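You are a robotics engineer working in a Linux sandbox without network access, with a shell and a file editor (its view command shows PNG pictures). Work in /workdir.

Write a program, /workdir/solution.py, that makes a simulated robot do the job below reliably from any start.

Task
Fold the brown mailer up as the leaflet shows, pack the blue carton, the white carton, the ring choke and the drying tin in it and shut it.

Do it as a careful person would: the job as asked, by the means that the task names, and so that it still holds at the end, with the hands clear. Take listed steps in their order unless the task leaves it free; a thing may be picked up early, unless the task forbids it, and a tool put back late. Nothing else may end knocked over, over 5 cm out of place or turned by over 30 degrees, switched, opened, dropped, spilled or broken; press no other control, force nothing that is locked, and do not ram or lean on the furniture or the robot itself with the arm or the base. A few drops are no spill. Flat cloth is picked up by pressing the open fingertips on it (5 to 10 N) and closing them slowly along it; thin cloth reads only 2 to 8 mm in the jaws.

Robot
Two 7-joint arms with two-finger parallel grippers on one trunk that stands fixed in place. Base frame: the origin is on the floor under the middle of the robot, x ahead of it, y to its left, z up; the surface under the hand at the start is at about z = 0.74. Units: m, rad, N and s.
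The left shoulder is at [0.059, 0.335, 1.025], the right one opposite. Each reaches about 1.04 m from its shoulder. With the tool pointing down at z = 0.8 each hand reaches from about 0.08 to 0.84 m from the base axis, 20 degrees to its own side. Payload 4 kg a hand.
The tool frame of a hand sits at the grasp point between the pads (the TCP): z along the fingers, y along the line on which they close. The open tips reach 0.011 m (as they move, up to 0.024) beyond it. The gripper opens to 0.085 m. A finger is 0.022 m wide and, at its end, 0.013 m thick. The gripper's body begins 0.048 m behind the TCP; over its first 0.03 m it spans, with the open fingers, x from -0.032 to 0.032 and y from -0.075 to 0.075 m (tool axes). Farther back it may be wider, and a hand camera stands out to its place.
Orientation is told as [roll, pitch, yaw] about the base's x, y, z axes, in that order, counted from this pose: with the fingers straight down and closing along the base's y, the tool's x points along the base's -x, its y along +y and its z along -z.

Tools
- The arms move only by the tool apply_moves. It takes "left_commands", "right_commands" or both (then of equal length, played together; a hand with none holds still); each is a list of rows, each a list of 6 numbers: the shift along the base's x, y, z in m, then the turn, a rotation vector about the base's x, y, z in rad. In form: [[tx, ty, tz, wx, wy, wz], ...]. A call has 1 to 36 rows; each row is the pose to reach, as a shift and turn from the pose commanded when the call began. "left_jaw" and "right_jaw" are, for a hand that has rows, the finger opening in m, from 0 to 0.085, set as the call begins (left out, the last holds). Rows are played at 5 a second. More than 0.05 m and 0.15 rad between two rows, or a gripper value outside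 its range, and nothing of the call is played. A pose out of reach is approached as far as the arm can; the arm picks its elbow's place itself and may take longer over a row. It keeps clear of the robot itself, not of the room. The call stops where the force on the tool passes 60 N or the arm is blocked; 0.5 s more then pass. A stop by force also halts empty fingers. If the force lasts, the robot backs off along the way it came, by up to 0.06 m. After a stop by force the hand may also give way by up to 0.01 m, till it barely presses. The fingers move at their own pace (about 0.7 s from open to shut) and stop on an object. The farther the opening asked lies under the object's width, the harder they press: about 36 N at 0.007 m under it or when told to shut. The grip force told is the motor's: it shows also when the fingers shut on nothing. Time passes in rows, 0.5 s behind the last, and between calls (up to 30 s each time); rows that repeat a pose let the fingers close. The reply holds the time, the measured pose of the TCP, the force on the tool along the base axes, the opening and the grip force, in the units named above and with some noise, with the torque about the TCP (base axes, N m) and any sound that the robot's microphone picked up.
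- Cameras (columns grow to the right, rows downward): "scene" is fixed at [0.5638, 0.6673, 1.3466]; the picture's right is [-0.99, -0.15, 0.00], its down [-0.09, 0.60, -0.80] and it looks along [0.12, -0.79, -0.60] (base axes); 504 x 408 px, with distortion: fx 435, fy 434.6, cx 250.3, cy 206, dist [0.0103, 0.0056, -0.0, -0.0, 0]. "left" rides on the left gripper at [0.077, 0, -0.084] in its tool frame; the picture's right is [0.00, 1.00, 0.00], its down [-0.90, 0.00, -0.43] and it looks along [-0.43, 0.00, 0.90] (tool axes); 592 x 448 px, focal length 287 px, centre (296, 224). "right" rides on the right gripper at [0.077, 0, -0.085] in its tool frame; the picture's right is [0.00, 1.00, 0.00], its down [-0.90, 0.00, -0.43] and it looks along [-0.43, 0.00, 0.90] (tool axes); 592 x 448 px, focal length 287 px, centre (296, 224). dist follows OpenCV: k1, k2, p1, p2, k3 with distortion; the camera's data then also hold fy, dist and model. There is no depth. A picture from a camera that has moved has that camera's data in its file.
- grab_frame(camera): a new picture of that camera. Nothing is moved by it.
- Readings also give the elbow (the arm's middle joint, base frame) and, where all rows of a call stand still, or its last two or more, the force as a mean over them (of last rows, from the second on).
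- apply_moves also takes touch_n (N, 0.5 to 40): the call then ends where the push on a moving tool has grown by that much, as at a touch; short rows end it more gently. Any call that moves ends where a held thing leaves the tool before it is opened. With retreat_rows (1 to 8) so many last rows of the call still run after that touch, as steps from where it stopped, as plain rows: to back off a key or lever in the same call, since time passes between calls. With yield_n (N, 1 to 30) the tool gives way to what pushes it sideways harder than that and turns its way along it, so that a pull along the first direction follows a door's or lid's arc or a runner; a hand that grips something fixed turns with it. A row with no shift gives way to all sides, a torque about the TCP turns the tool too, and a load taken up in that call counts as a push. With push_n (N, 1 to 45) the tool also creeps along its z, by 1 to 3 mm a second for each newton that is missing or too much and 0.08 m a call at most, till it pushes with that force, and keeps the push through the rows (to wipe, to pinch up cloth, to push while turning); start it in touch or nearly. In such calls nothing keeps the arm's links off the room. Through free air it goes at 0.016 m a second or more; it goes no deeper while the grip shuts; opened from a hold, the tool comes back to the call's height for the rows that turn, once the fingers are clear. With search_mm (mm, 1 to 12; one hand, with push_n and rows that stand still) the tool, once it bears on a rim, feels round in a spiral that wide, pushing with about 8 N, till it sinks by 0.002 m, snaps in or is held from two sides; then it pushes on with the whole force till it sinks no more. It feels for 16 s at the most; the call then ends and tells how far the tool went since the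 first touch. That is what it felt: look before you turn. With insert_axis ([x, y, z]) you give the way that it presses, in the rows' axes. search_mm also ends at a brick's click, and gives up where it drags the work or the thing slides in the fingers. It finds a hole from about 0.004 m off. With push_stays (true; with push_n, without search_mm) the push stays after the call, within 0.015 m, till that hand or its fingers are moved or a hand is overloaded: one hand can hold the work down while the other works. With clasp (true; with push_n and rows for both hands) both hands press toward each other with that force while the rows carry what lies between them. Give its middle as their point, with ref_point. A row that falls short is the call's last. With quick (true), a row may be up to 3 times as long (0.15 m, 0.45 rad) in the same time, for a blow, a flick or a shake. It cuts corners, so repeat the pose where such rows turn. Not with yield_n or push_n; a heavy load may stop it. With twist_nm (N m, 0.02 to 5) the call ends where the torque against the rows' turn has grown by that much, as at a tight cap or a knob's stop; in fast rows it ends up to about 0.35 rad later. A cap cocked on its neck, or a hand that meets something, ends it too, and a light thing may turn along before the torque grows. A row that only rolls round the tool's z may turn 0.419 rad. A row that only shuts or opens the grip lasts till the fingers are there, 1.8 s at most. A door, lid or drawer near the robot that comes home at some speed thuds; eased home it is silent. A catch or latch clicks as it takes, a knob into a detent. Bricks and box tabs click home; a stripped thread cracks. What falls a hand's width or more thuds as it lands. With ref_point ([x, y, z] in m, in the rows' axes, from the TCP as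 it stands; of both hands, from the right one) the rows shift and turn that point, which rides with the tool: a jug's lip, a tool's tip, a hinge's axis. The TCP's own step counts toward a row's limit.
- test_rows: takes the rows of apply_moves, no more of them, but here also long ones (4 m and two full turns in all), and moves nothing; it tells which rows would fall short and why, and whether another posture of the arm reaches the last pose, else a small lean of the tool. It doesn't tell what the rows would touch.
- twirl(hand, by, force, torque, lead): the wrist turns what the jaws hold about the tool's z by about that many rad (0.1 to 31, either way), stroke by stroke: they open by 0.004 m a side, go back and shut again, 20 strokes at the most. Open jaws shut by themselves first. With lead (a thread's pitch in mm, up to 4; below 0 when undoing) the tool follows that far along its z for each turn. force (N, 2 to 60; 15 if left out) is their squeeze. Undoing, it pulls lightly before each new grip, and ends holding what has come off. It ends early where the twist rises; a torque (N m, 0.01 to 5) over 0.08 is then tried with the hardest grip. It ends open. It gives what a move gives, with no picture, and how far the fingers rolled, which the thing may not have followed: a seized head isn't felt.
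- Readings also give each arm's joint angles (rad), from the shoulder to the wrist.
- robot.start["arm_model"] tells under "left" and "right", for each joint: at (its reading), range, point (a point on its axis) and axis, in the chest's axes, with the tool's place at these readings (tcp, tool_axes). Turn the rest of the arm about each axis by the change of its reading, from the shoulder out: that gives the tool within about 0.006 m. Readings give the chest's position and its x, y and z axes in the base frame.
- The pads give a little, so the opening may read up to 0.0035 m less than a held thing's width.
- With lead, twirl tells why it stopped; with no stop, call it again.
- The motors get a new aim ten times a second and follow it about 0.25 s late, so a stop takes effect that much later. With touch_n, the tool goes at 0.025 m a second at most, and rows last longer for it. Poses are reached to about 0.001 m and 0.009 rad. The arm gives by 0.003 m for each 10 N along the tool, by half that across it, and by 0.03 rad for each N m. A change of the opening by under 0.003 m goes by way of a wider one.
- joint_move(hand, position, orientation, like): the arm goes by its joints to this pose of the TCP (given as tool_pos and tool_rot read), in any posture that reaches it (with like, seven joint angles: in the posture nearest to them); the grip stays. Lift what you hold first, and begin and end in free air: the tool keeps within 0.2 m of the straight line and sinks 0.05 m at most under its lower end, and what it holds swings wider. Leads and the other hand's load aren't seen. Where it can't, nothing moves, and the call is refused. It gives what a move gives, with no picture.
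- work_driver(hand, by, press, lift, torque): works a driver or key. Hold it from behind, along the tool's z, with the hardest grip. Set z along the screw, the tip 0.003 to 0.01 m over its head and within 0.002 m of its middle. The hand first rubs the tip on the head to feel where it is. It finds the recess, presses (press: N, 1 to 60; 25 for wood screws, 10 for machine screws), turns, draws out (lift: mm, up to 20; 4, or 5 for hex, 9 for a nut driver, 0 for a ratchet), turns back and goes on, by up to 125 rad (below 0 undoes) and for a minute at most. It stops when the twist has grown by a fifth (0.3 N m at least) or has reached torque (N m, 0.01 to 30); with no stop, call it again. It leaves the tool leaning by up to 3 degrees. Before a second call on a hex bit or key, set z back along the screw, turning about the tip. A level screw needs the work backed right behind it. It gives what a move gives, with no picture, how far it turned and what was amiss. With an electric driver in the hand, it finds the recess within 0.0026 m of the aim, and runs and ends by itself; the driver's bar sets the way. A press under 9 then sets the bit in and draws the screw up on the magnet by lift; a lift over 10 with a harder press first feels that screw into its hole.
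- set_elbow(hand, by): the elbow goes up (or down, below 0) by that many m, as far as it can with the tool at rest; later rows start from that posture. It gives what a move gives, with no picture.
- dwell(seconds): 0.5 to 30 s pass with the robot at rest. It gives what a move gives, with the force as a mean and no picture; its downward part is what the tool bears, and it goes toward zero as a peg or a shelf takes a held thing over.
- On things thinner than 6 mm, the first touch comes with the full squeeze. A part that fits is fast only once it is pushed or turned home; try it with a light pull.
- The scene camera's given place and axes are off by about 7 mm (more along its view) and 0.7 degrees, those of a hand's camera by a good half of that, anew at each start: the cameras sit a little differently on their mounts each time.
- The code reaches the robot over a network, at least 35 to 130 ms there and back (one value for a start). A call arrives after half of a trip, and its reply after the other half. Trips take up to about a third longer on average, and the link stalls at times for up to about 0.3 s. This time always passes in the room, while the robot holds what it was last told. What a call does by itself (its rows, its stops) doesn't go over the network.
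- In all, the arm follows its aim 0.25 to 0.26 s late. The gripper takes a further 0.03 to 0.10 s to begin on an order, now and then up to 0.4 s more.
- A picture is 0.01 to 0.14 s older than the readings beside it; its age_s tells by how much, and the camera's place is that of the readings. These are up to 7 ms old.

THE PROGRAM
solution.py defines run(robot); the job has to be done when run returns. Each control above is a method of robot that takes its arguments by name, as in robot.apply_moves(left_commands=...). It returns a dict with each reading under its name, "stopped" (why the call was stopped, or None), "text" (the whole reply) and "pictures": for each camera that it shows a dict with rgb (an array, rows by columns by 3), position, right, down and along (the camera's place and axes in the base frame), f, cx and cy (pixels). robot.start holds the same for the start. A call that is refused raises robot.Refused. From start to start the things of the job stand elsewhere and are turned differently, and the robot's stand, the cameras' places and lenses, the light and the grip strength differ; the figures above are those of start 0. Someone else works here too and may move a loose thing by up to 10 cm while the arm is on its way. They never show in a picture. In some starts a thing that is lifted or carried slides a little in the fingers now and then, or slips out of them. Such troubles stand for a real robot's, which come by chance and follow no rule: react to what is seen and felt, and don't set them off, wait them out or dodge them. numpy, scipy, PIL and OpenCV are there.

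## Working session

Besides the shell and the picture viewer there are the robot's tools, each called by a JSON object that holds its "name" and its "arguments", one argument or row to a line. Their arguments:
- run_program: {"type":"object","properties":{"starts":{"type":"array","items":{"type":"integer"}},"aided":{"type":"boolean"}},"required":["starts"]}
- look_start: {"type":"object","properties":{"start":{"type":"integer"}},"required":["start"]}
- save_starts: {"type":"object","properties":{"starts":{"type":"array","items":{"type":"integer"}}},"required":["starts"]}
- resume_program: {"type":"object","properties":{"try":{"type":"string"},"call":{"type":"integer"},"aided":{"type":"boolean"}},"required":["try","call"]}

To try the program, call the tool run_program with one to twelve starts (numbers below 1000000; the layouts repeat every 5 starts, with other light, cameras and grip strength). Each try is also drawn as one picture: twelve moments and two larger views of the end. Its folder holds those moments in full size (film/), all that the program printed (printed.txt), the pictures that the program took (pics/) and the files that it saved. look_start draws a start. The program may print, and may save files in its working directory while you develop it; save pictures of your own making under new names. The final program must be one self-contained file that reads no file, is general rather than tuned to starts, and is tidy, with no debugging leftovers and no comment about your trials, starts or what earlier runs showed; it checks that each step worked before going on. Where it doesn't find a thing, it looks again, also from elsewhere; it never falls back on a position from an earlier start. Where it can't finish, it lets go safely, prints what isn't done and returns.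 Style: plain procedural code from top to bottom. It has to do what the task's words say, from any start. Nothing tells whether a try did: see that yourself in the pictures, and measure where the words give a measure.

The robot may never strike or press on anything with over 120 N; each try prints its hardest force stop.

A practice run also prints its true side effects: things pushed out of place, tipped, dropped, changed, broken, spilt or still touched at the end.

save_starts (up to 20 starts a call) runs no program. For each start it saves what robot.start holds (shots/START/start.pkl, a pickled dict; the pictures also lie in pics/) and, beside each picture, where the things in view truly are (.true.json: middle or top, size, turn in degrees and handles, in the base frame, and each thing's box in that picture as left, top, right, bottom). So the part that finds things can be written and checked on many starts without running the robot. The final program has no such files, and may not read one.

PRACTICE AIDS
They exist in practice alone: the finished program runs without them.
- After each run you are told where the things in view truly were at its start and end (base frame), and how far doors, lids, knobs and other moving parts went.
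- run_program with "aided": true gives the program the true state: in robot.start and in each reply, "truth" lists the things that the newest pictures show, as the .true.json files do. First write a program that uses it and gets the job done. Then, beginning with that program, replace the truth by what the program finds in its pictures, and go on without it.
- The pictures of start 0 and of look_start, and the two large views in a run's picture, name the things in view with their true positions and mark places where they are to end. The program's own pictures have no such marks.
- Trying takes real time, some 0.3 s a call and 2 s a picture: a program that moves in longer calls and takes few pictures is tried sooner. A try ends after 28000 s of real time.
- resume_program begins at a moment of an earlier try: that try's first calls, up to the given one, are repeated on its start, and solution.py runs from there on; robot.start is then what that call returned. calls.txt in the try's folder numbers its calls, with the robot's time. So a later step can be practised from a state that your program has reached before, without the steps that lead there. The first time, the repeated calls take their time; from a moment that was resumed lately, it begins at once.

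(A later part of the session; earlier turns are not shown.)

{"name": "run_program", "arguments": {
  "starts": [25,26,28,29],
  "aided": true
}}

```text
start 25: the program ran to its end; ended at 753 s after 339 calls; force stops 0; side effects: none; picture: runs/044_start25/film.png
truly, at the start (base frame, m): brown mailer middle [0.61, -0.042, 0.741], turned -94.0 degrees; blue carton middle [0.639, -0.344, 0.751], turned -59.0 degrees; brown mailer inside top [0.614, -0.042, 0.743], turned -94.0 degrees; white carton middle [0.701, 0.284, 0.751], turned -94.0 degrees; ring choke middle [0.54, 0.217, 0.75], turned -106.0 degrees; drying tin middle [0.724, -0.274, 0.75], turned -81.0 degrees; brown mailer right front ear middle [0.514, -0.156, 0.741], turned to -0.0 degrees (shut 90.0, open 0.0); brown mailer right wall top middle [0.598, -0.201, 0.741], turned to 0.0 degrees (shut 90.0, open 0.0); brown mailer right inner wall middle [0.596, -0.233, 0.741], turned to 0.0 degrees (shut 90.0, open 0.0); brown mailer right outer wall middle [0.6, -0.169, 0.741], turned to -0.0 degrees (shut 90.0, open 0.0); brown mailer left front ear middle [0.532, 0.085, 0.741], turned to -0.0 degrees (shut 90.0, open 0.0); brown mailer left inner wall middle [0.624, 0.149, 0.741], turned to 0.0 degrees (shut 90.0, open 0.0); brown mailer left wall top middle [0.621, 0.118, 0.741], turned to 0.0 degrees (shut 90.0, open 0.0); brown mailer left outer wall middle [0.619, 0.085, 0.741], turned to -0.0 degrees (shut 90.0, open 0.0); brown mailer front wall middle [0.522, -0.035, 0.741], turned to 0.0 degrees (shut 90.0, open 0.0); brown mailer right back ear middle [0.687, -0.169, 0.741], turned to 0.0 degrees (shut 90.0, open 0.0)
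truly, at the end (base frame, m): brown mailer right wall top middle [0.553, -0.106, 0.799], turned to 92.7 degrees (shut 90.0, open 0.0); brown mailer left wall top middle [0.557, 0.084, 0.799], turned to 92.5 degrees (shut 90.0, open 0.0); brown mailer right outer wall middle [0.553, -0.11, 0.771], turned to 89.5 degrees (shut 90.0, open 0.0); brown mailer left outer wall middle [0.557, 0.087, 0.771], turned to 89.5 degrees (shut 90.0, open 0.0); brown mailer right lid wing middle [0.553, -0.099, 0.776], turned to 88.9 degrees (shut 90.0, open 0.0); brown mailer right inner wall middle [0.554, -0.103, 0.771], turned to 86.6 degrees (shut 90.0, open 0.0); brown mailer left lid wing middle [0.557, 0.076, 0.776], turned to 88.9 degrees (shut 90.0, open 0.0); brown mailer left inner wall middle [0.557, 0.08, 0.771], turned to 86.7 degrees (shut 90.0, open 0.0); brown mailer lid middle [0.556, -0.011, 0.797], turned to 91.0 degrees (shut 90.0, open 0.0); brown mailer back wall middle [0.614, -0.012, 0.771], turned to 91.3 degrees (shut 90.0, open 0.0); brown mailer tuck flap middle [0.499, -0.01, 0.769], turned to 88.6 degrees (shut 90.0, open 0.0); brown mailer front wall middle [0.495, -0.01, 0.77], turned to 87.5 degrees (shut 90.0, open 0.0)
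truly, parts that move: brown mailer right front ear turns from 90 (shut) to 0 (open) degrees: -0 at the start, -0 to 157.4 on the way, 89.5 at the end; brown mailer right wall top turns from 90 (shut) to 0 (open) degrees: 0 at the start, 0 to 99.1 on the way, 92.7 at the end; brown mailer right inner wall turns from 90 (shut) to 0 (open) degrees: 0 at the start, -0.1 to 109.8 on the way, 86.6 at the end; brown mailer right outer wall turns from 90 (shut) to 0 (open) degrees: -0 at the start, -0 to 90.5 on the way, 89.5 at the end; brown mailer left front ear turns from 90 (shut) to 0 (open) degrees: -0 at the start, -0 to 158.2 on the way, 89.5 at the end; brown mailer left inner wall turns from 90 (shut) to 0 (open) degrees: 0 at the start, 0 to 108.7 on the way, 86.7 at the end; brown mailer left wall top turns from 90 (shut) to 0 (open) degrees: 0 at the start, -0.1 to 98.8 on the way, 92.5 at the end; brown mailer left outer wall turns from 90 (shut) to 0 (open) degrees: -0 at the start, -0 to 90.5 on the way, 89.5 at the end
The mailer is folded, packed and shut.

start 26: the program ran to its end; ended at 835 s after 370 calls; force stops 0; side effects: none; picture: runs/044_start26/film.png
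truly, at the start (base frame, m): brown mailer middle [0.608, -0.044, 0.741], turned -81.0 degrees; blue carton middle [0.581, -0.362, 0.751], turned -110.0 degrees; brown mailer inside top [0.612, -0.043, 0.743], turned -81.0 degrees; white carton middle [0.77, 0.188, 0.751], turned -76.0 degrees; ring choke middle [0.559, 0.285, 0.75], turned -83.0 degrees; drying tin middle [0.793, -0.295, 0.75], turned -68.0 degrees; brown mailer left front ear middle [0.502, 0.061, 0.741], turned to -0.0 degrees (shut 90.0, open 0.0); brown mailer right front ear middle [0.542, -0.178, 0.741], turned to -0.0 degrees (shut 90.0, open 0.0); brown mailer left inner wall middle [0.576, 0.145, 0.741], turned to 0.0 degrees (shut 90.0, open 0.0); brown mailer left wall top middle [0.582, 0.114, 0.741], turned to 0.0 degrees (shut 90.0, open 0.0); brown mailer left outer wall middle [0.587, 0.082, 0.741], turned to -0.0 degrees (shut 90.0, open 0.0); brown mailer right inner wall middle [0.639, -0.233, 0.741], turned to 0.0 degrees (shut 90.0, open 0.0); brown mailer right wall top middle [0.634, -0.202, 0.741], turned to 0.0 degrees (shut 90.0, open 0.0); brown mailer right outer wall middle [0.629, -0.17, 0.741], turned to -0.0 degrees (shut 90.0, open 0.0); brown mailer front wall middle [0.521, -0.058, 0.741], turned to 0.0 degrees (shut 90.0, open 0.0); brown mailer left back ear middle [0.673, 0.09, 0.741], turned to 0.0 degrees (shut 90.0, open 0.0)
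truly, at the end (base frame, m): brown mailer right wall top middle [0.54, -0.099, 0.799], turned to 93.8 degrees (shut 90.0, open 0.0); brown mailer left wall top middle [0.554, 0.091, 0.799], turned to 93.2 degrees (shut 90.0, open 0.0); brown mailer right outer wall middle [0.54, -0.102, 0.771], turned to 89.5 degrees (shut 90.0, open 0.0); brown mailer left outer wall middle [0.555, 0.095, 0.771], turned to 89.5 degrees (shut 90.0, open 0.0); brown mailer right lid wing middle [0.54, -0.091, 0.777], turned to 88.9 degrees (shut 90.0, open 0.0); brown mailer right inner wall middle [0.54, -0.095, 0.771], turned to 85.5 degrees (shut 90.0, open 0.0); brown mailer left lid wing middle [0.553, 0.084, 0.777], turned to 88.9 degrees (shut 90.0, open 0.0); brown mailer lid middle [0.547, -0.004, 0.798], turned to 90.3 degrees (shut 90.0, open 0.0); brown mailer back wall middle [0.605, -0.008, 0.771], turned to 91.3 degrees (shut 90.0, open 0.0); brown mailer tuck flap middle [0.491, 0.001, 0.771], turned to 89.2 degrees (shut 90.0, open 0.0); brown mailer front wall middle [0.487, 0.001, 0.77], turned to 87.6 degrees (shut 90.0, open 0.0)
truly, parts that move: brown mailer left front ear turns from 90 (shut) to 0 (open) degrees: -0 at the start, -0 to 156.9 on the way, 89.5 at the end; brown mailer right front ear turns from 90 (shut) to 0 (open) degrees: -0 at the start, -0 to 158.9 on the way, 89.5 at the end; brown mailer left inner wall turns from 90 (shut) to 0 (open) degrees: 0 at the start, 0 to 107.7 on the way, 86.1 at the end; brown mailer left wall top turns from 90 (shut) to 0 (open) degrees: 0 at the start, -0.2 to 98.6 on the way, 93.2 at the end; brown mailer left outer wall turns from 90 (shut) to 0 (open) degrees: -0 at the start, -0 to 90.5 on the way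, 89.5 at the end; brown mailer right inner wall turns from 90 (shut) to 0 (open) degrees: 0 at the start, 0 to 109.7 on the way, 85.5 at the end; brown mailer right wall top turns from 90 (shut) to 0 (open) degrees: 0 at the start, -0.1 to 98.9 on the way, 93.8 at the end; brown mailer right outer wall turns from 90 (shut) to 0 (open) degrees: -0 at the start, -0 to 90.5 on the way, 89.5 at the end
Trying to pack the blue carton: the fingers missed the blue carton.
The mailer is folded, packed and shut.

start 28: the program ran to its end; ended at 858 s after 377 calls; force stops 0; side effects: none; picture: runs/044_start28/film.png
truly, at the start (base frame, m): brown mailer middle [0.608, 0.032, 0.741], turned -82.0 degrees; blue carton middle [0.524, -0.219, 0.751], turned -78.0 degrees; brown mailer inside top [0.612, 0.033, 0.743], turned -82.0 degrees; white carton middle [0.835, 0.248, 0.751], turned -58.0 degrees; ring choke middle [0.612, 0.37, 0.75], turned -106.0 degrees; drying tin middle [0.772, -0.231, 0.75], turned -69.0 degrees; brown mailer right front ear middle [0.538, -0.099, 0.741], turned to -0.0 degrees (shut 90.0, open 0.0); brown mailer left inner wall middle [0.582, 0.222, 0.741], turned to 0.0 degrees (shut 90.0, open 0.0); brown mailer front wall middle [0.521, 0.02, 0.741], turned to 0.0 degrees (shut 90.0, open 0.0); brown mailer left front ear middle [0.505, 0.14, 0.741], turned to -0.0 degrees (shut 90.0, open 0.0); brown mailer left wall top middle [0.586, 0.191, 0.741], turned to 0.0 degrees (shut 90.0, open 0.0); brown mailer right outer wall middle [0.625, -0.094, 0.741], turned to -0.0 degrees (shut 90.0, open 0.0); brown mailer right wall top middle [0.629, -0.126, 0.741], turned to 0.0 degrees (shut 90.0, open 0.0);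 brown mailer left outer wall middle [0.59, 0.159, 0.741], turned to -0.0 degrees (shut 90.0, open 0.0); brown mailer right inner wall middle [0.634, -0.158, 0.741], turned to 0.0 degrees (shut 90.0, open 0.0); brown mailer left back ear middle [0.677, 0.164, 0.741], turned to 0.0 degrees (shut 90.0, open 0.0)
truly, at the end (base frame, m): brown mailer right wall top middle [0.559, -0.147, 0.799], turned to 93.1 degrees (shut 90.0, open 0.0); brown mailer left wall top middle [0.543, 0.043, 0.799], turned to 93.5 degrees (shut 90.0, open 0.0); brown mailer right outer wall middle [0.559, -0.15, 0.771], turned to 89.5 degrees (shut 90.0, open 0.0); brown mailer left outer wall middle [0.542, 0.046, 0.771], turned to 89.5 degrees (shut 90.0, open 0.0); brown mailer right lid wing middle [0.558, -0.139, 0.776], turned to 88.9 degrees (shut 90.0, open 0.0); brown mailer right inner wall middle [0.558, -0.143, 0.771], turned to 86.2 degrees (shut 90.0, open 0.0); brown mailer left lid wing middle [0.543, 0.035, 0.776], turned to 88.9 degrees (shut 90.0, open 0.0); brown mailer lid middle [0.551, -0.052, 0.797], turned to 90.9 degrees (shut 90.0, open 0.0); brown mailer back wall middle [0.609, -0.047, 0.771], turned to 91.3 degrees (shut 90.0, open 0.0); brown mailer tuck flap middle [0.494, -0.057, 0.769], turned to 88.6 degrees (shut 90.0, open 0.0); brown mailer front wall middle [0.491, -0.057, 0.77], turned to 87.5 degrees (shut 90.0, open 0.0)
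truly, parts that move: brown mailer right front ear turns from 90 (shut) to 0 (open) degrees: -0 at the start, -0 to 158.1 on the way, 89.5 at the end; brown mailer left inner wall turns from 90 (shut) to 0 (open) degrees: 0 at the start, 0 to 109.1 on the way, 85.8 at the end; brown mailer front wall turns from 90 (shut) to 0 (open) degrees: 0 at the start, -3.8 to 122.3 on the way, 87.5 at the end; brown mailer left front ear turns from 90 (shut) to 0 (open) degrees: -0 at the start, -0 to 158.7 on the way, 89.5 at the end; brown mailer left wall top turns from 90 (shut) to 0 (open) degrees: 0 at the start, 0 to 99.1 on the way, 93.5 at the end; brown mailer right outer wall turns from 90 (shut) to 0 (open) degrees: -0 at the start, -0 to 90.5 on the way, 89.5 at the end; brown mailer right wall top turns from 90 (shut) to 0 (open) degrees: 0 at the start, -0.1 to 99.1 on the way, 93.1 at the end; brown mailer left outer wall turns from 90 (shut) to 0 (open) degrees: -0 at the start, -0.1 to 90.4 on the way, 89.5 at the end
Trying to shut the lid: the lid stands at 34 degrees.
The mailer is folded, packed and shut.

start 29: the program ran to its end; ended at 1128 s after 494 calls; force stops 0; side effects: none; picture: runs/044_start29/film.png
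truly, at the start (base frame, m): brown mailer middle [0.623, -0.05, 0.741], turned -75.0 degrees; blue carton middle [0.657, -0.327, 0.751], turned -86.0 degrees; brown mailer inside top [0.627, -0.049, 0.743], turned -75.0 degrees; white carton middle [0.665, 0.294, 0.751], turned -85.0 degrees; ring choke middle [0.595, 0.333, 0.75], turned -82.0 degrees; drying tin middle [0.754, -0.321, 0.75], turned -123.0 degrees; brown mailer right front ear middle [0.572, -0.19, 0.741], turned to -0.0 degrees (shut 90.0, open 0.0); brown mailer right inner wall middle [0.674, -0.235, 0.741], turned to 0.0 degrees (shut 90.0, open 0.0); brown mailer right wall top middle [0.666, -0.205, 0.741], turned to 0.0 degrees (shut 90.0, open 0.0); brown mailer left inner wall middle [0.572, 0.134, 0.741], turned to 0.0 degrees (shut 90.0, open 0.0); brown mailer right outer wall middle [0.657, -0.173, 0.741], turned to -0.0 degrees (shut 90.0, open 0.0); brown mailer left wall top middle [0.58, 0.104, 0.741], turned to 0.0 degrees (shut 90.0, open 0.0); brown mailer front wall middle [0.538, -0.074, 0.741], turned to 0.0 degrees (shut 90.0, open 0.0); brown mailer left outer wall middle [0.589, 0.072, 0.741], turned to -0.0 degrees (shut 90.0, open 0.0); brown mailer left front ear middle [0.507, 0.043, 0.741], turned to -0.0 degrees (shut 90.0, open 0.0); brown mailer left back ear middle [0.674, 0.089, 0.741], turned to 0.0 degrees (shut 90.0, open 0.0)
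truly, at the end (base frame, m): brown mailer middle [0.621, -0.012, 0.741], turned -67.0 degrees; blue carton middle [0.651, -0.06, 0.754], turned 29.0 degrees; brown mailer inside top [0.625, -0.01, 0.743], turned -67.0 degrees; white carton middle [0.599, 0.04, 0.754], turned -155.0 degrees; ring choke middle [0.604, -0.021, 0.753], turned -80.0 degrees; brown mailer tuck flap middle [0.568, -0.035, 0.868], turned to 11.6 degrees (shut 90.0, open 0.0); brown mailer left lid wing middle [0.589, 0.07, 0.812], turned to 88.0 degrees (shut 90.0, open 0.0); brown mailer right lid wing middle [0.659, -0.091, 0.812], turned to 88.0 degrees (shut 90.0, open 0.0); brown mailer left wall top middle [0.584, 0.076, 0.8], turned to 90.4 degrees (shut 90.0, open 0.0); brown mailer right wall top middle [0.659, -0.099, 0.799], turned to 92.5 degrees (shut 90.0, open 0.0); brown mailer left outer wall middle [0.582, 0.079, 0.771], turned to 89.5 degrees (shut 90.0, open 0.0); brown mailer left inner wall middle [0.585, 0.072, 0.771], turned to 88.9 degrees (shut 90.0, open 0.0); brown mailer right outer wall middle [0.66, -0.102, 0.771], turned to 89.5 degrees (shut 90.0, open 0.0); brown mailer lid middle [0.635, -0.006, 0.829], turned to 63.6 degrees (shut 90.0, open 0.0); brown mailer front wall middle [0.566, -0.036, 0.77], turned to 87.4 degrees (shut 90.0, open 0.0); brown mailer back wall middle [0.678, 0.012, 0.771], turned to 84.8 degrees (shut 90.0, open 0.0)
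truly, parts that move: brown mailer right front ear turns from 90 (shut) to 0 (open) degrees: -0 at the start, -0 to 156.7 on the way, 89.5 at the end; brown mailer right inner wall turns from 90 (shut) to 0 (open) degrees: 0 at the start, 0 to 108.4 on the way, 86.8 at the end; brown mailer right wall top turns from 90 (shut) to 0 (open) degrees: 0 at the start, 0 to 99 on the way, 92.5 at the end; brown mailer left inner wall turns from 90 (shut) to 0 (open) degrees: 0 at the start, 0 to 99.8 on the way, 88.9 at the end; brown mailer right outer wall turns from 90 (shut) to 0 (open) degrees: -0 at the start, -0.1 to 90.5 on the way, 89.5 at the end; brown mailer left wall top turns from 90 (shut) to 0 (open) degrees: 0 at the start, -0.2 to 98.5 on the way, 90.4 at the end; brown mailer front wall turns from 90 (shut) to 0 (open) degrees: 0 at the start, -3.8 to 122.6 on the way, 87.4 at the end; brown mailer left outer wall turns from 90 (shut) to 0 (open) degrees: -0 at the start, -0.1 to 90.5 on the way, 89.5 at the end
Trying to pack the blue carton: the blue carton is not in the box.
Trying to pack the white carton: the white carton slipped out of the fingers.
Trying to pack the white carton: the white carton is not in the box.
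Trying to shut the lid: the lid stands at 27 degrees.
Trying to shut the lid: the mailer cannot be made out.
Trying to shut the lid: the mailer cannot be made out.
Trying to shut the lid: the mailer cannot be made out.
Trying to shut the lid: the mailer cannot be made out.
Not done: shut the lid.
```

```bash
cd /workdir; ls src dev runs | tail -80; wc -l src/*
```

```text
x9.py

runs:
002_start0
003_start0
004_start0
005_start0
006_start0
007_start0
007_start10
007_start15
007_start5
008_start0
008_start10
009_start10
010_start10
011_start0
011_start10
011_start15
011_start5
012_start2
013_start2
014_start2
015_start2
016_start2
017_start2
018_start2
019_start2
020_start2
021_start2
022_start2
023_start2
024_start2
025_start2
026_start2
027_start2
028_start2
029_start2
030_start2
031_start2
032_start2
033_start2
035_start0
035_start1
035_start2
035_start3
035_start4
036_start2
037_start2
038_start0
038_start1
038_start2
038_start3
038_start4
039_start20
039_start21
039_start22
039_start23
039_start24
040_start20
041_start20
042_start20
043_start21
043_start22
043_start23
043_start24
044_start25
044_start26
044_start28
044_start29

src:
10_motion.py
20_mailer.py
30_seeing.py
40_items.py
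50_fold.py
60_pack.py
70_shut.py
80_job.py
  236 src/10_motion.py
   64 src/20_mailer.py
  176 src/30_seeing.py
  142 src/40_items.py
  277 src/50_fold.py
  202 src/60_pack.py
   97 src/70_shut.py
  102 src/80_job.py
 1296 total
```

```bash
cd /workdir; cat src/10_motion.py src/20_mailer.py
```

```text
import contextlib
import itertools
import math
import re

import cv2
import numpy as np
from scipy.optimize import minimize
from scipy.spatial.transform import Rotation

HAND = {1: 'left', -1: 'right'}          # a side is +1 (left) or -1 (right)
DOWN = np.diag([-1.0, 1.0, -1.0])        # tool axes at orientation [0, 0, 0]
STATE = {}
KNOWN = {}


class Trouble(Exception):
    """A step did not go as planned."""


# ---------------------------------------------------------------- geometry
# Lengths are in mm and angles in degrees; only the robot's calls use m and rad.
# A pose is a 4 x 4 matrix.  The mailer's frame has its origin on the table under
# the middle of the bottom, u toward the lid, v to the left and z up.

def sin(angle):
    return math.sin(math.radians(angle))


def cos(angle):
    return math.cos(math.radians(angle))


def shift(x, y, z):
    pose = np.eye(4)
    pose[:3, 3] = x, y, z
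    return pose


def turn(axis, angle, about=None):
    a, b = {'x': (1, 2), 'y': (2, 0), 'z': (0, 1)}[axis]
    pose = np.eye(4)
    pose[a, a] = pose[b, b] = cos(angle)
    pose[b, a], pose[a, b] = sin(angle), -sin(angle)
    if about is not None:
        pose[:3, 3] = np.asarray(about) - pose[:3, :3] @ about
    return pose


def carried(pose, points):
    return np.asarray(points, float) @ pose[:3, :3].T + pose[:3, 3]


def flat_pose(x, y, yaw):
    return shift(x, y, KNOWN['table']) @ turn('z', yaw)


def yaw_of(pose):
    return np.degrees(np.arctan2(pose[1, 0], pose[0, 0]))


def finger_length(opening):
    """How far the fingertips reach beyond the grasp point."""
    return 24 + 0.0674 * opening - 0.002634 * opening ** 2


def tips(point, side=0, out=0, back=0, spin=0, opening=0):
    """Tool pose with the middle of the fingertips at point.

    The hand leans by out toward its own side and by back toward the robot.  At
    spin 0 the fingers close along v and the camera faces the robot; at spin 90
    they close along u and the camera is on the inner side.
    """
    pose = turn('x', -side * out) @ turn('y', -back) @ turn('z', side * spin)
    pose[:3, :3] = pose[:3, :3] @ DOWN
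    pose[:3, 3] = np.asarray(point, float) - pose[:3, 2] * finger_length(opening)
    return pose


def against(panel, radius, along, **lean):
    """Tool pose whose closed fingertip touches the outside of a panel.

    panel is a frame on the crease: x runs across the panel, y along the crease and
    z into the box.  The fingertip lies radius from the crease.
    """
    axes = tips((0, 0, 0), **lean)[:3, :3]
    depth = 1.5 + np.abs(panel[:3, 2] @ axes[:, :2]) @ (11, 8)
    return tips((panel @ (radius, along, -depth, 1))[:3], **lean)


# ------------------------------------------------------------------ motion

def order(control, **arguments):
    """Call one of the robot's controls; keep its readings and count the clicks that it heard."""
    try:
        reply = getattr(STATE['robot'], control)(**arguments)
    except STATE['robot'].Refused as refusal:
        raise Trouble(f'{control} was refused: {refusal}')
    STATE['reply'] = {**STATE['reply'], **reply}
    STATE['clicks'] += str(reply.get('heard')).count('click')
    return reply


def reading(side, name):
    return np.array(STATE['reply'][f'{HAND[side]}_{name}'], float)


def measured(side):
    pose = shift(*1000 * reading(side, 'tool_pos'))
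    pose[:3, :3] = Rotation.from_euler('xyz', reading(side, 'tool_rot')).as_matrix() @ DOWN
    return pose


def gap(side):
    return 1000 * float(reading(side, 'gripper_width'))


def difference(a, b):
    """Shift and rotation vector (rad) that lead from pose a to pose b."""
    return b[:3, 3] - a[:3, 3], Rotation.from_matrix(b[:3, :3] @ a[:3, :3].T).as_rotvec()


def between(a, b, part):
    offset, rotation = difference(a, b)
    pose = shift(*a[:3, 3] + part * offset)
    pose[:3, :3] = cv2.Rodrigues(part * rotation)[0] @ a[:3, :3]
    return pose


def spin_of(side, pose):
    """How far the hand is turned about its fingers, within the range of its wrist."""
    x, z = pose[:3, 0], pose[:3, 2]
    level = x + x[2] / (1 - z[2]) * (z - (0, 0, 1))
    return (side * np.degrees(np.arctan2(-level[1], -level[0])) + 45) % 360 - 45


def blend(side, a, b, count):
    """count poses that lead from a to b, turning the wrist the way that it can go."""
    spin = spin_of(side, b) - spin_of(side, a)
    b = b @ turn('z', side * spin)
    return [between(a, b, part) @ turn('z', -side * spin * part) for part in np.arange(1, count + 1) / count]


def rows_needed(side, a, b, step):
    poses = blend(side, a, b, 8)
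    return max(np.linalg.norm(b[:3, 3] - a[:3, 3]) / step, 8 * np.linalg.norm(difference(a, poses[0])[1]) / 0.135)


def rows_along(paths, step):
    """Cut the hands' paths into equally many rows of step mm at the most."""
    count = max(len(path) for path in paths.values())
    paths = {side: [STATE['aim'][side]] + list(path) + [path[-1]] * (count - len(path))
             for side, path in paths.items()}
    rows = {side: [] for side in paths}
    for i in range(count):
        n = max(1, int(np.ceil(max(rows_needed(side, path[i], path[i + 1], step) for side, path in paths.items()) - 1e-3)))
        for side, path in paths.items():
            rows[side] += blend(side, path[i], path[i + 1], n)
    return rows


def move(paths, step=40, jaws=None, rest=0, **options):
    """Lead the hands through paths = {side: [poses]}, step mm a row; return why it stopped."""
    rows = {side: poses + poses[-1:] * rest for side, poses in rows_along(paths, step).items()}
    jaws = {f'{HAND[side]}_jaw': float(opening) / 1000 for side, opening in (jaws or {}).items()}
    resumptions = 6
    STATE['last'] = next(iter(paths))
    while any(rows.values()):
        if -1 in rows and reading(-1, 'elbow')[1] < -0.52:
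            order('set_elbow', hand='right', by=0.15)     # keeps it off the room's wall
        call = {}
        for side, poses in rows.items():
            steps = [difference(STATE['aim'][side], pose) for pose in poses[:36]]
            call[f'{HAND[side]}_commands'] = [[*map(float, d / 1000), *map(float, w)] for d, w in steps]
        reply = order('apply_moves', **call, **jaws, **options)
        why = reply['stopped'] or next((key for key in reply if 'out of reach' in key), None)
        jaws = {}
        if not why:
            STATE['aim'].update({side: poses[:36][-1] for side, poses in rows.items()})
            rows = {side: poses[36:] for side, poses in rows.items()}
            continue
        aims = STATE['aim']
        STATE['aim'] = {side: measured(side) for side in HAND}      # a stop makes both hands give up their aims
        if 'left the tool' not in why or not resumptions:
            return why
        # Card that slides off a pushing finger is reported like a lost load.
        resumptions -= 1
        row = min(int(re.search(r'row (\d+)', why).group(1)), len(next(iter(rows.values()))))
        rows = rows_along({side: rows[side][row - 1:] if side in rows else [aims[side]] for side in HAND}, step)
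    return None


def move_both(paths, **options):
    """Like move, but the hands have to get there."""
    why = move(paths, **options)
    if why:
        raise Trouble(f'a hand did not get through: {why}')


def go(side, *path, jaw=None, **options):
    move_both({side: path}, jaws=None if jaw is None else {side: jaw}, **options)


def take_posture(side, pose, joints):
    """Bring the hand to a pose in free air, with the arm's joints near these."""
    orientation = Rotation.from_matrix(pose[:3, :3] @ DOWN).as_euler('xyz')
    order('joint_move', hand=HAND[side], position=(pose[:3, 3] / 1000).tolist(), orientation=orientation.tolist(), like=joints)
    STATE['aim'][side] = measured(side)


def set_jaw(side, opening):
    go(side, STATE['aim'][side], jaw=opening, rest=2)


def rise(side, height, jaw=None):
    go(side, shift(0, 0, height) @ STATE['aim'][side], jaw=jaw)


def bear_down(side, force, most=20):
    """Lower the hand's aim, by most mm at the most, till it presses with about this force; tell whether it does."""
    for _ in range(6):
        depth = min((force - reading(side, 'force')[2]) / 2, most)
        if depth < 1:
            break
        go(side, shift(0, 0, -depth) @ STATE['aim'][side], step=3, rest=2)
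        most -= depth
    return reading(side, 'force')[2] > 0.5 * force


def withdraw(side, length, jaw=None):
    """Draw the hand back along its fingers."""
    go(side, STATE['aim'][side] @ shift(0, 0, -length), jaw=jaw)


def wait(seconds):
    order('dwell', seconds=seconds)
# -------------------------------------------------------------- the mailer
# KNOWN holds the mailer's place, the angles of its creases (0 is flat), the table's
# height and the errors of the hand cameras' mounts, all as last measured.

LID = 114.5             # from the lid's crease to the tuck's crease
FRONT_HINGE = (-59, 0, 1.5)
BACK_HINGE = (59, 0, 1.5)
ENDS = {-1: 'front', 1: 'back'}
CREASES = ['front wall', 'back wall', 'lid', 'tuck'] + [
    f'{hand} {part}' for hand in HAND.values()
    for part in ('front ear', 'back ear', 'outer wall', 'wall top', 'inner wall', 'wing')]


def mailer_frame(known=KNOWN):
    return shift(known['x'], known['y'], known['table']) @ turn('z', known['yaw'])


# A panel's frame lies on its crease: x runs across the panel, y along the crease and z into the box.

def wall_frame(end, angle):
    return turn('z', 90 - 90 * end) @ shift(59, 0, 1.5) @ turn('y', -angle)


def ear_frame(end, side, wall, angle):
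    return wall_frame(end, wall) @ turn('z', 90 * side * end) @ shift(95, 0, 0) @ turn('y', -angle)


def side_frame(side, angle):
    return turn('z', 90 * side) @ shift(98.4, 0, 1.5) @ turn('y', -angle)


def lid_frame(angle, wall=89):
    return wall_frame(1, wall) @ shift(57.5, 0, 0) @ turn('y', -angle)


def wing_frame(side, angle, lid):
    return lid @ turn('z', 90 * side) @ shift(87, 0, 0) @ turn('y', -angle)


def mailer_panels(known):
    """The corners of each panel of the 3 mm card, in the base frame."""
    def both(*half):
        return [(x, y * sign) for x, y in half for sign in (1, -1)]

    lid = lid_frame(known['lid'], known['back wall'])
    panels = [(shift(0, 0, 1.5), both((-59, 98.4), (59, 98.4))),
              (wall_frame(-1, known['front wall']), both((0, 95), (58, 95))),
              (wall_frame(1, known['back wall']), both((0, 95), (57.5, 95))),
              (lid, both((0, 87), (LID, 87))),
              (lid @ shift(LID, 0, 0) @ turn('y', -known['tuck']), both((0, 82.5), (34, 82.5), (46, 76), (52.5, 64)))]
    for side, hand in HAND.items():
        outer = side_frame(side, known[f'{hand} outer wall'])
        top = outer @ shift(57.9, 0, 0) @ turn('y', -known[f'{hand} wall top'])
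        inner = top @ shift(6.7, 0, 0) @ turn('y', -known[f'{hand} inner wall'])
        wing = (0, 1.5), (18, 9.5), (28.5, 19.5), (41, 36.5), (49, 50.5), (49, 90.5), (0, 108)
        panels += [(outer, both((0, 60.5), (57.9, 60.5))), (top, both((0, 58), (6.7, 56.5))),
                   (inner, both((0, 56.5), (56.8, 53))),
                   (wing_frame(side, known[f'{hand} wing'], lid), [(x, -side * y) for x, y in wing])]
        for end, name in ENDS.items():
            ear = (0, 3), (54, 3), (55, 39.7), (30, 54), (0, 56)
            frame = ear_frame(end, side, known[f'{name} wall'], known[f'{hand} {name} ear'])
            panels.append((frame, [(x, -side * end * y) for x, y in ear]))
    place = mailer_frame(known)
    return [carried(place @ frame, [(x, y, z) for x, y in outline for z in (-1.5, 1.5)]) for frame, outline in panels]
```

```bash
cd /workdir; cat src/70_shut.py src/80_job.py
```

```text
# ---------------------------------------------------------------- shutting

def lid_grip(side, along, v):
    """Tool pose that pinches the upright lid from above, the fingertips along mm from its crease."""
    return tips((lid_frame(0) @ (along, v, 0, 1))[:3], side, out=12, spin=90)


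def fold_wing(side):
    """One hand holds the top of the lid while a finger of the other pushes the wing round."""
    def push(angle):
        return box @ against(wing_frame(side, angle, lid_frame(0)), 35, -70 * side, side=side, out=65, spin=180)

    box = mailer_frame()
    grip = box @ lid_grip(-side, LID - 7, side * 40)
    go(side, box @ tips((20, side * 250, 150), side, out=40, spin=140), jaw=0)
    go(-side, box @ tips((-10, -side * 120, 260), -side, out=12, spin=90), grip @ shift(0, 0, -80), jaw=50)
    go(-side, grip, step=20)
    set_jaw(-side, 0)
    go(-side, shift(0, 0, -2.5) @ grip, step=3, rest=2)
    note('pinched', -side)
    start = shift(12, 0, 0) @ push(0)
    go(side, shift(0, side * 55, 10) @ start, start, step=25)
    for a, b in ((0, 90), (90, 152)):
        go(side, *[push(x) for x in np.linspace(a, b, 7)], step=10, rest=3)
        note(f'wing {b}', side, -side)
    wait(3)
    go(side, *[push(x) for x in (130, 110, 90, 70, 60)], shift(0, side * 60, 10) @ push(60), step=20)
    set_jaw(-side, 30)
    withdraw(-side, 80)
    go(-side, box @ tips((-10, -side * 150, 260), -side, out=12, spin=90))


def hold_box(box, side):
    def press(z):
        return box @ tips((-10, side * 103, z), side, out=26, spin=270)

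    go(side, shift(0, side * 70, 0) @ press(110), press(72), jaw=0)
    go(side, press(58), step=4, rest=2)
    if not bear_down(side, 18):
        raise Trouble(f'the {HAND[side]} hand found no wall to hold the box by')
    note('holding', side)


def crease_tuck(box, side):
    grip = lid_grip(side, LID + 11, 0)
    crease = (lid_frame(0) @ (LID, 0, 0, 1))[:3]
    go(side, box @ tips((-10, side * 150, 270), side, out=12, spin=90), box @ grip @ shift(0, 0, -65), jaw=50)
    go(side, box @ grip, step=15)
    set_jaw(side, 0)
    go(side, *[box @ turn('y', -a, crease) @ grip for a in np.linspace(0, 105, 12)], step=15, rest=2)
    note('tuck', side, -side)
    back = box @ turn('y', -55, crease) @ grip
    go(side, *[box @ turn('y', -a, crease) @ grip for a in (90, 72, 55)], step=15)
    set_jaw(side, 30)
    go(side, back @ shift(0, 0, -65))
    note('tuck free')


def close_lid(box, side):
    def on_lid(lid, depth, lean, opening=48):
        """The far fingertip on the lid, depth mm behind the tuck's crease; lean is against the lid."""
        middle = lid_frame(lid) @ (LID - depth + opening / 2 * sin(lean), 10 * side, opening / 2 * cos(lean) - 1.5, 1)
        return box @ tips(middle[:3], side, back=lid - 1 - lean, spin=90, opening=opening)

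    def cradle(lid, tuck, radius=39, opening=48):
        """The same, with the near fingertip on the tuck."""
        lean = np.degrees(np.arccos((radius * sin(tuck) - 1.5 * cos(tuck) + 1.5) / opening))
        return on_lid(lid, opening * sin(lean) - radius * cos(tuck) - 1.5 * sin(tuck), lean)

    go(side, shift(-15, 0, 0) @ on_lid(0, -65, 0, 75), on_lid(-4, -50, 0, 75), jaw=75)
    go(side, on_lid(-4, 15, 0, 75), step=15)
    go(side, *[on_lid(a, 15, 1.2 * a, 75) for a in range(0, 51, 10)], step=12, rest=1)
    note('pushed', side, -side)
    go(side, cradle(50, 50), step=8, jaw=48, rest=2)
    note('cradled', side, -side)
    for angles in ((60, 70, 80), (90, 100, 110, 117)):
        go(side, *[cradle(50, a) for a in angles], step=6, rest=2)
        note(f'tuck {angles[-1]}', side, -side)
    for angles in ((55, 60), (64, 68)):
        go(side, *[cradle(a, 117) for a in angles], step=6, rest=2)
        note(f'lid {angles[-1]}', side, -side)
    go(side, on_lid(70, 44, 50), on_lid(75, 42, 65), on_lid(80, 40, 79), step=6, rest=2)
    note('let go', side, -side)
    go(side, *[on_lid(a, 40, a - 1) for a in (85, 90, 95)], step=5, rest=2)
    note('shut', side, -side)
    wait(5)
    rise(side, 60)
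    note('off')


def shut_lid():
    box = mailer_frame()
    hold_box(box, 1)
    if KNOWN['tuck'] < 25 and KNOWN['lid'] < 15:
        crease_tuck(box, -1)
    close_lid(box, -1)
    rise(1, 60)
# ----------------------------------------------------------------- the job

def begin(robot):
    STATE.update(robot=robot, reply=robot.start, clicks=0, last=1, mat={}, rolled=set(), locked=set())
    STATE['aim'] = {side: measured(side) for side in HAND}
    KNOWN.update(dict.fromkeys(CREASES + [(side, name) for side in HAND for name in MOUNT_ERRORS], 0.0))
    KNOWN.update(x=600.0, y=0.0, yaw=0.0, table=740.0)
    PLACES.clear()
    PACKED.clear()


def survey():
    """Find the blank, measure the cameras' mounts and the table against it, and find the items."""
    for side in HAND:
        take_posture(side, survey_pose(side), SURVEY_POSTURE)
    views = views_from(survey_pose, jaw=85)
    if not search_mailer(views) and not search_mailer(views_from(far_pose)):
        raise Trouble('the blank is nowhere to be seen')
    views += views_from(watch_pose, WATCH_POSTURE)
    near = views_from(lambda side: mailer_frame() @ tips((90, side * 130, 125), side, back=10, spin=180))
    move_both({side: [watch_pose(side)] for side in HAND})
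    mounts = {(side, name): size for side in HAND for name, size in MOUNT_ERRORS.items()}
    known = fit_mailer(views + near, KNOWN, {'table': 20, **mounts}, (8, 8, 4, 4, 2, 2))
    if misfit(views + near, known) > 0.15:
        raise Trouble('the views of the blank do not agree')
    KNOWN.update(known)
    KNOWN['edge'] = find_edge(views)
    find_items(sight_items(views, SIZES))


def look_around(expected):
    """Measure the mailer, and note any loose item that shows somewhere new."""
    views = look_at_mailer(expected)
    sight_items(views, list(PLACES), 0.8)


def let_go():
    """Open the fingers and draw the hands back from whatever they touch; the one that holds the work goes last."""
    STATE['aim'] = {side: measured(side) for side in HAND}
    for side in STATE['last'], -STATE['last']:
        pose = STATE['aim'][side]
        if pose[2, 3] < KNOWN['table'] + 280 and not np.allclose(pose, watch_pose(side), atol=20):
            move({side: [pose]}, jaws={side: min(gap(side) + 30, 85)}, rest=3)
            move({side: [pose @ shift(0, 0, -80)]}, step=12)
            move({side: way_out(side, STATE['aim'][side], 150, [220])}, step=25)
            take_posture(side, watch_pose(side), WATCH_POSTURE)


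def list_steps():
    """The steps in order: name, function, argument, and for each crease its angle afterwards and the least that will do."""
    steps = [('fold up the back wall', fold_back_wall, (), {'back wall': (77, 68), 'lid': (1, -90)}),
             ('fold up the front wall', fold_front_wall, (), {'front wall': (73, 64)})]
    for side, hand in HAND.items():
        steps.append((f'fold in the {hand} ears', fold_ears, [side], {f'{hand} front ear': EAR, f'{hand} back ear': EAR}))
    for side, hand in reversed(HAND.items()):
        steps.append((f'raise the {hand} wall', crease_side, [side],
                      {f'{hand} outer wall': (45, 28), f'{hand} wall top': (3, -90), f'{hand} inner wall': (1, -90)}))
        steps.append((f'lock the {hand} wall', lock_side, [side],
                      {f'{hand} outer wall': (89.5, 80), f'{hand} wall top': (92, 0), f'{hand} inner wall': (88, 0),
                       f'{hand} front ear': (89.5, 0), f'{hand} back ear': (89.5, 0), 'front wall': (88, 0), 'back wall': (88, 0)}))
    steps += [(f'pack the {name}', pack_item, [name], {}) for name in SIZES]
    steps += [(f'fold in the {hand} wing', fold_wing, [side], {f'{hand} wing': (86, 76)}) for side, hand in reversed(HAND.items())]
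    return steps + [('shut the lid', shut_lid, (), {'lid': (90, 84), 'tuck': (89, 60)})]


def do_step(action, arguments, creases, again):
    expected = {name: usual for name, (usual, _) in creases.items()}
    if again:
        let_go()
        look_around(expected)
        find_items(list(PLACES))
    if action not in (pack_item, fold_wing, shut_lid):
        clear_space()
    action(*arguments)
    look_around(expected)
    for name, (_, least) in creases.items():
        if KNOWN[name] < least:
            raise Trouble(f'the {name} stands at {KNOWN[name]:.0f} degrees')
    if action is lock_side:
        KNOWN.update(expected)
        STATE['locked'].update(name for name in expected if name.startswith(('left', 'right')))


def run(robot):
    begin(robot)
    steps = [('find the things', survey, (), None)] + list_steps()
    for number, (name, action, arguments, creases) in enumerate(steps):
        for attempt in range(5):
            try:
                if creases is None:
                    action()
                else:
                    do_step(action, arguments, creases, attempt)
                break
            except Trouble as trouble:
                print(f'Trying to {name}: {trouble}.')
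        else:
            with contextlib.suppress(Trouble):
                let_go()
            print('Not done:', ', '.join(step[0] for step in steps[number:]) + '.')
            return
    print('The mailer is folded, packed and shut.')
```

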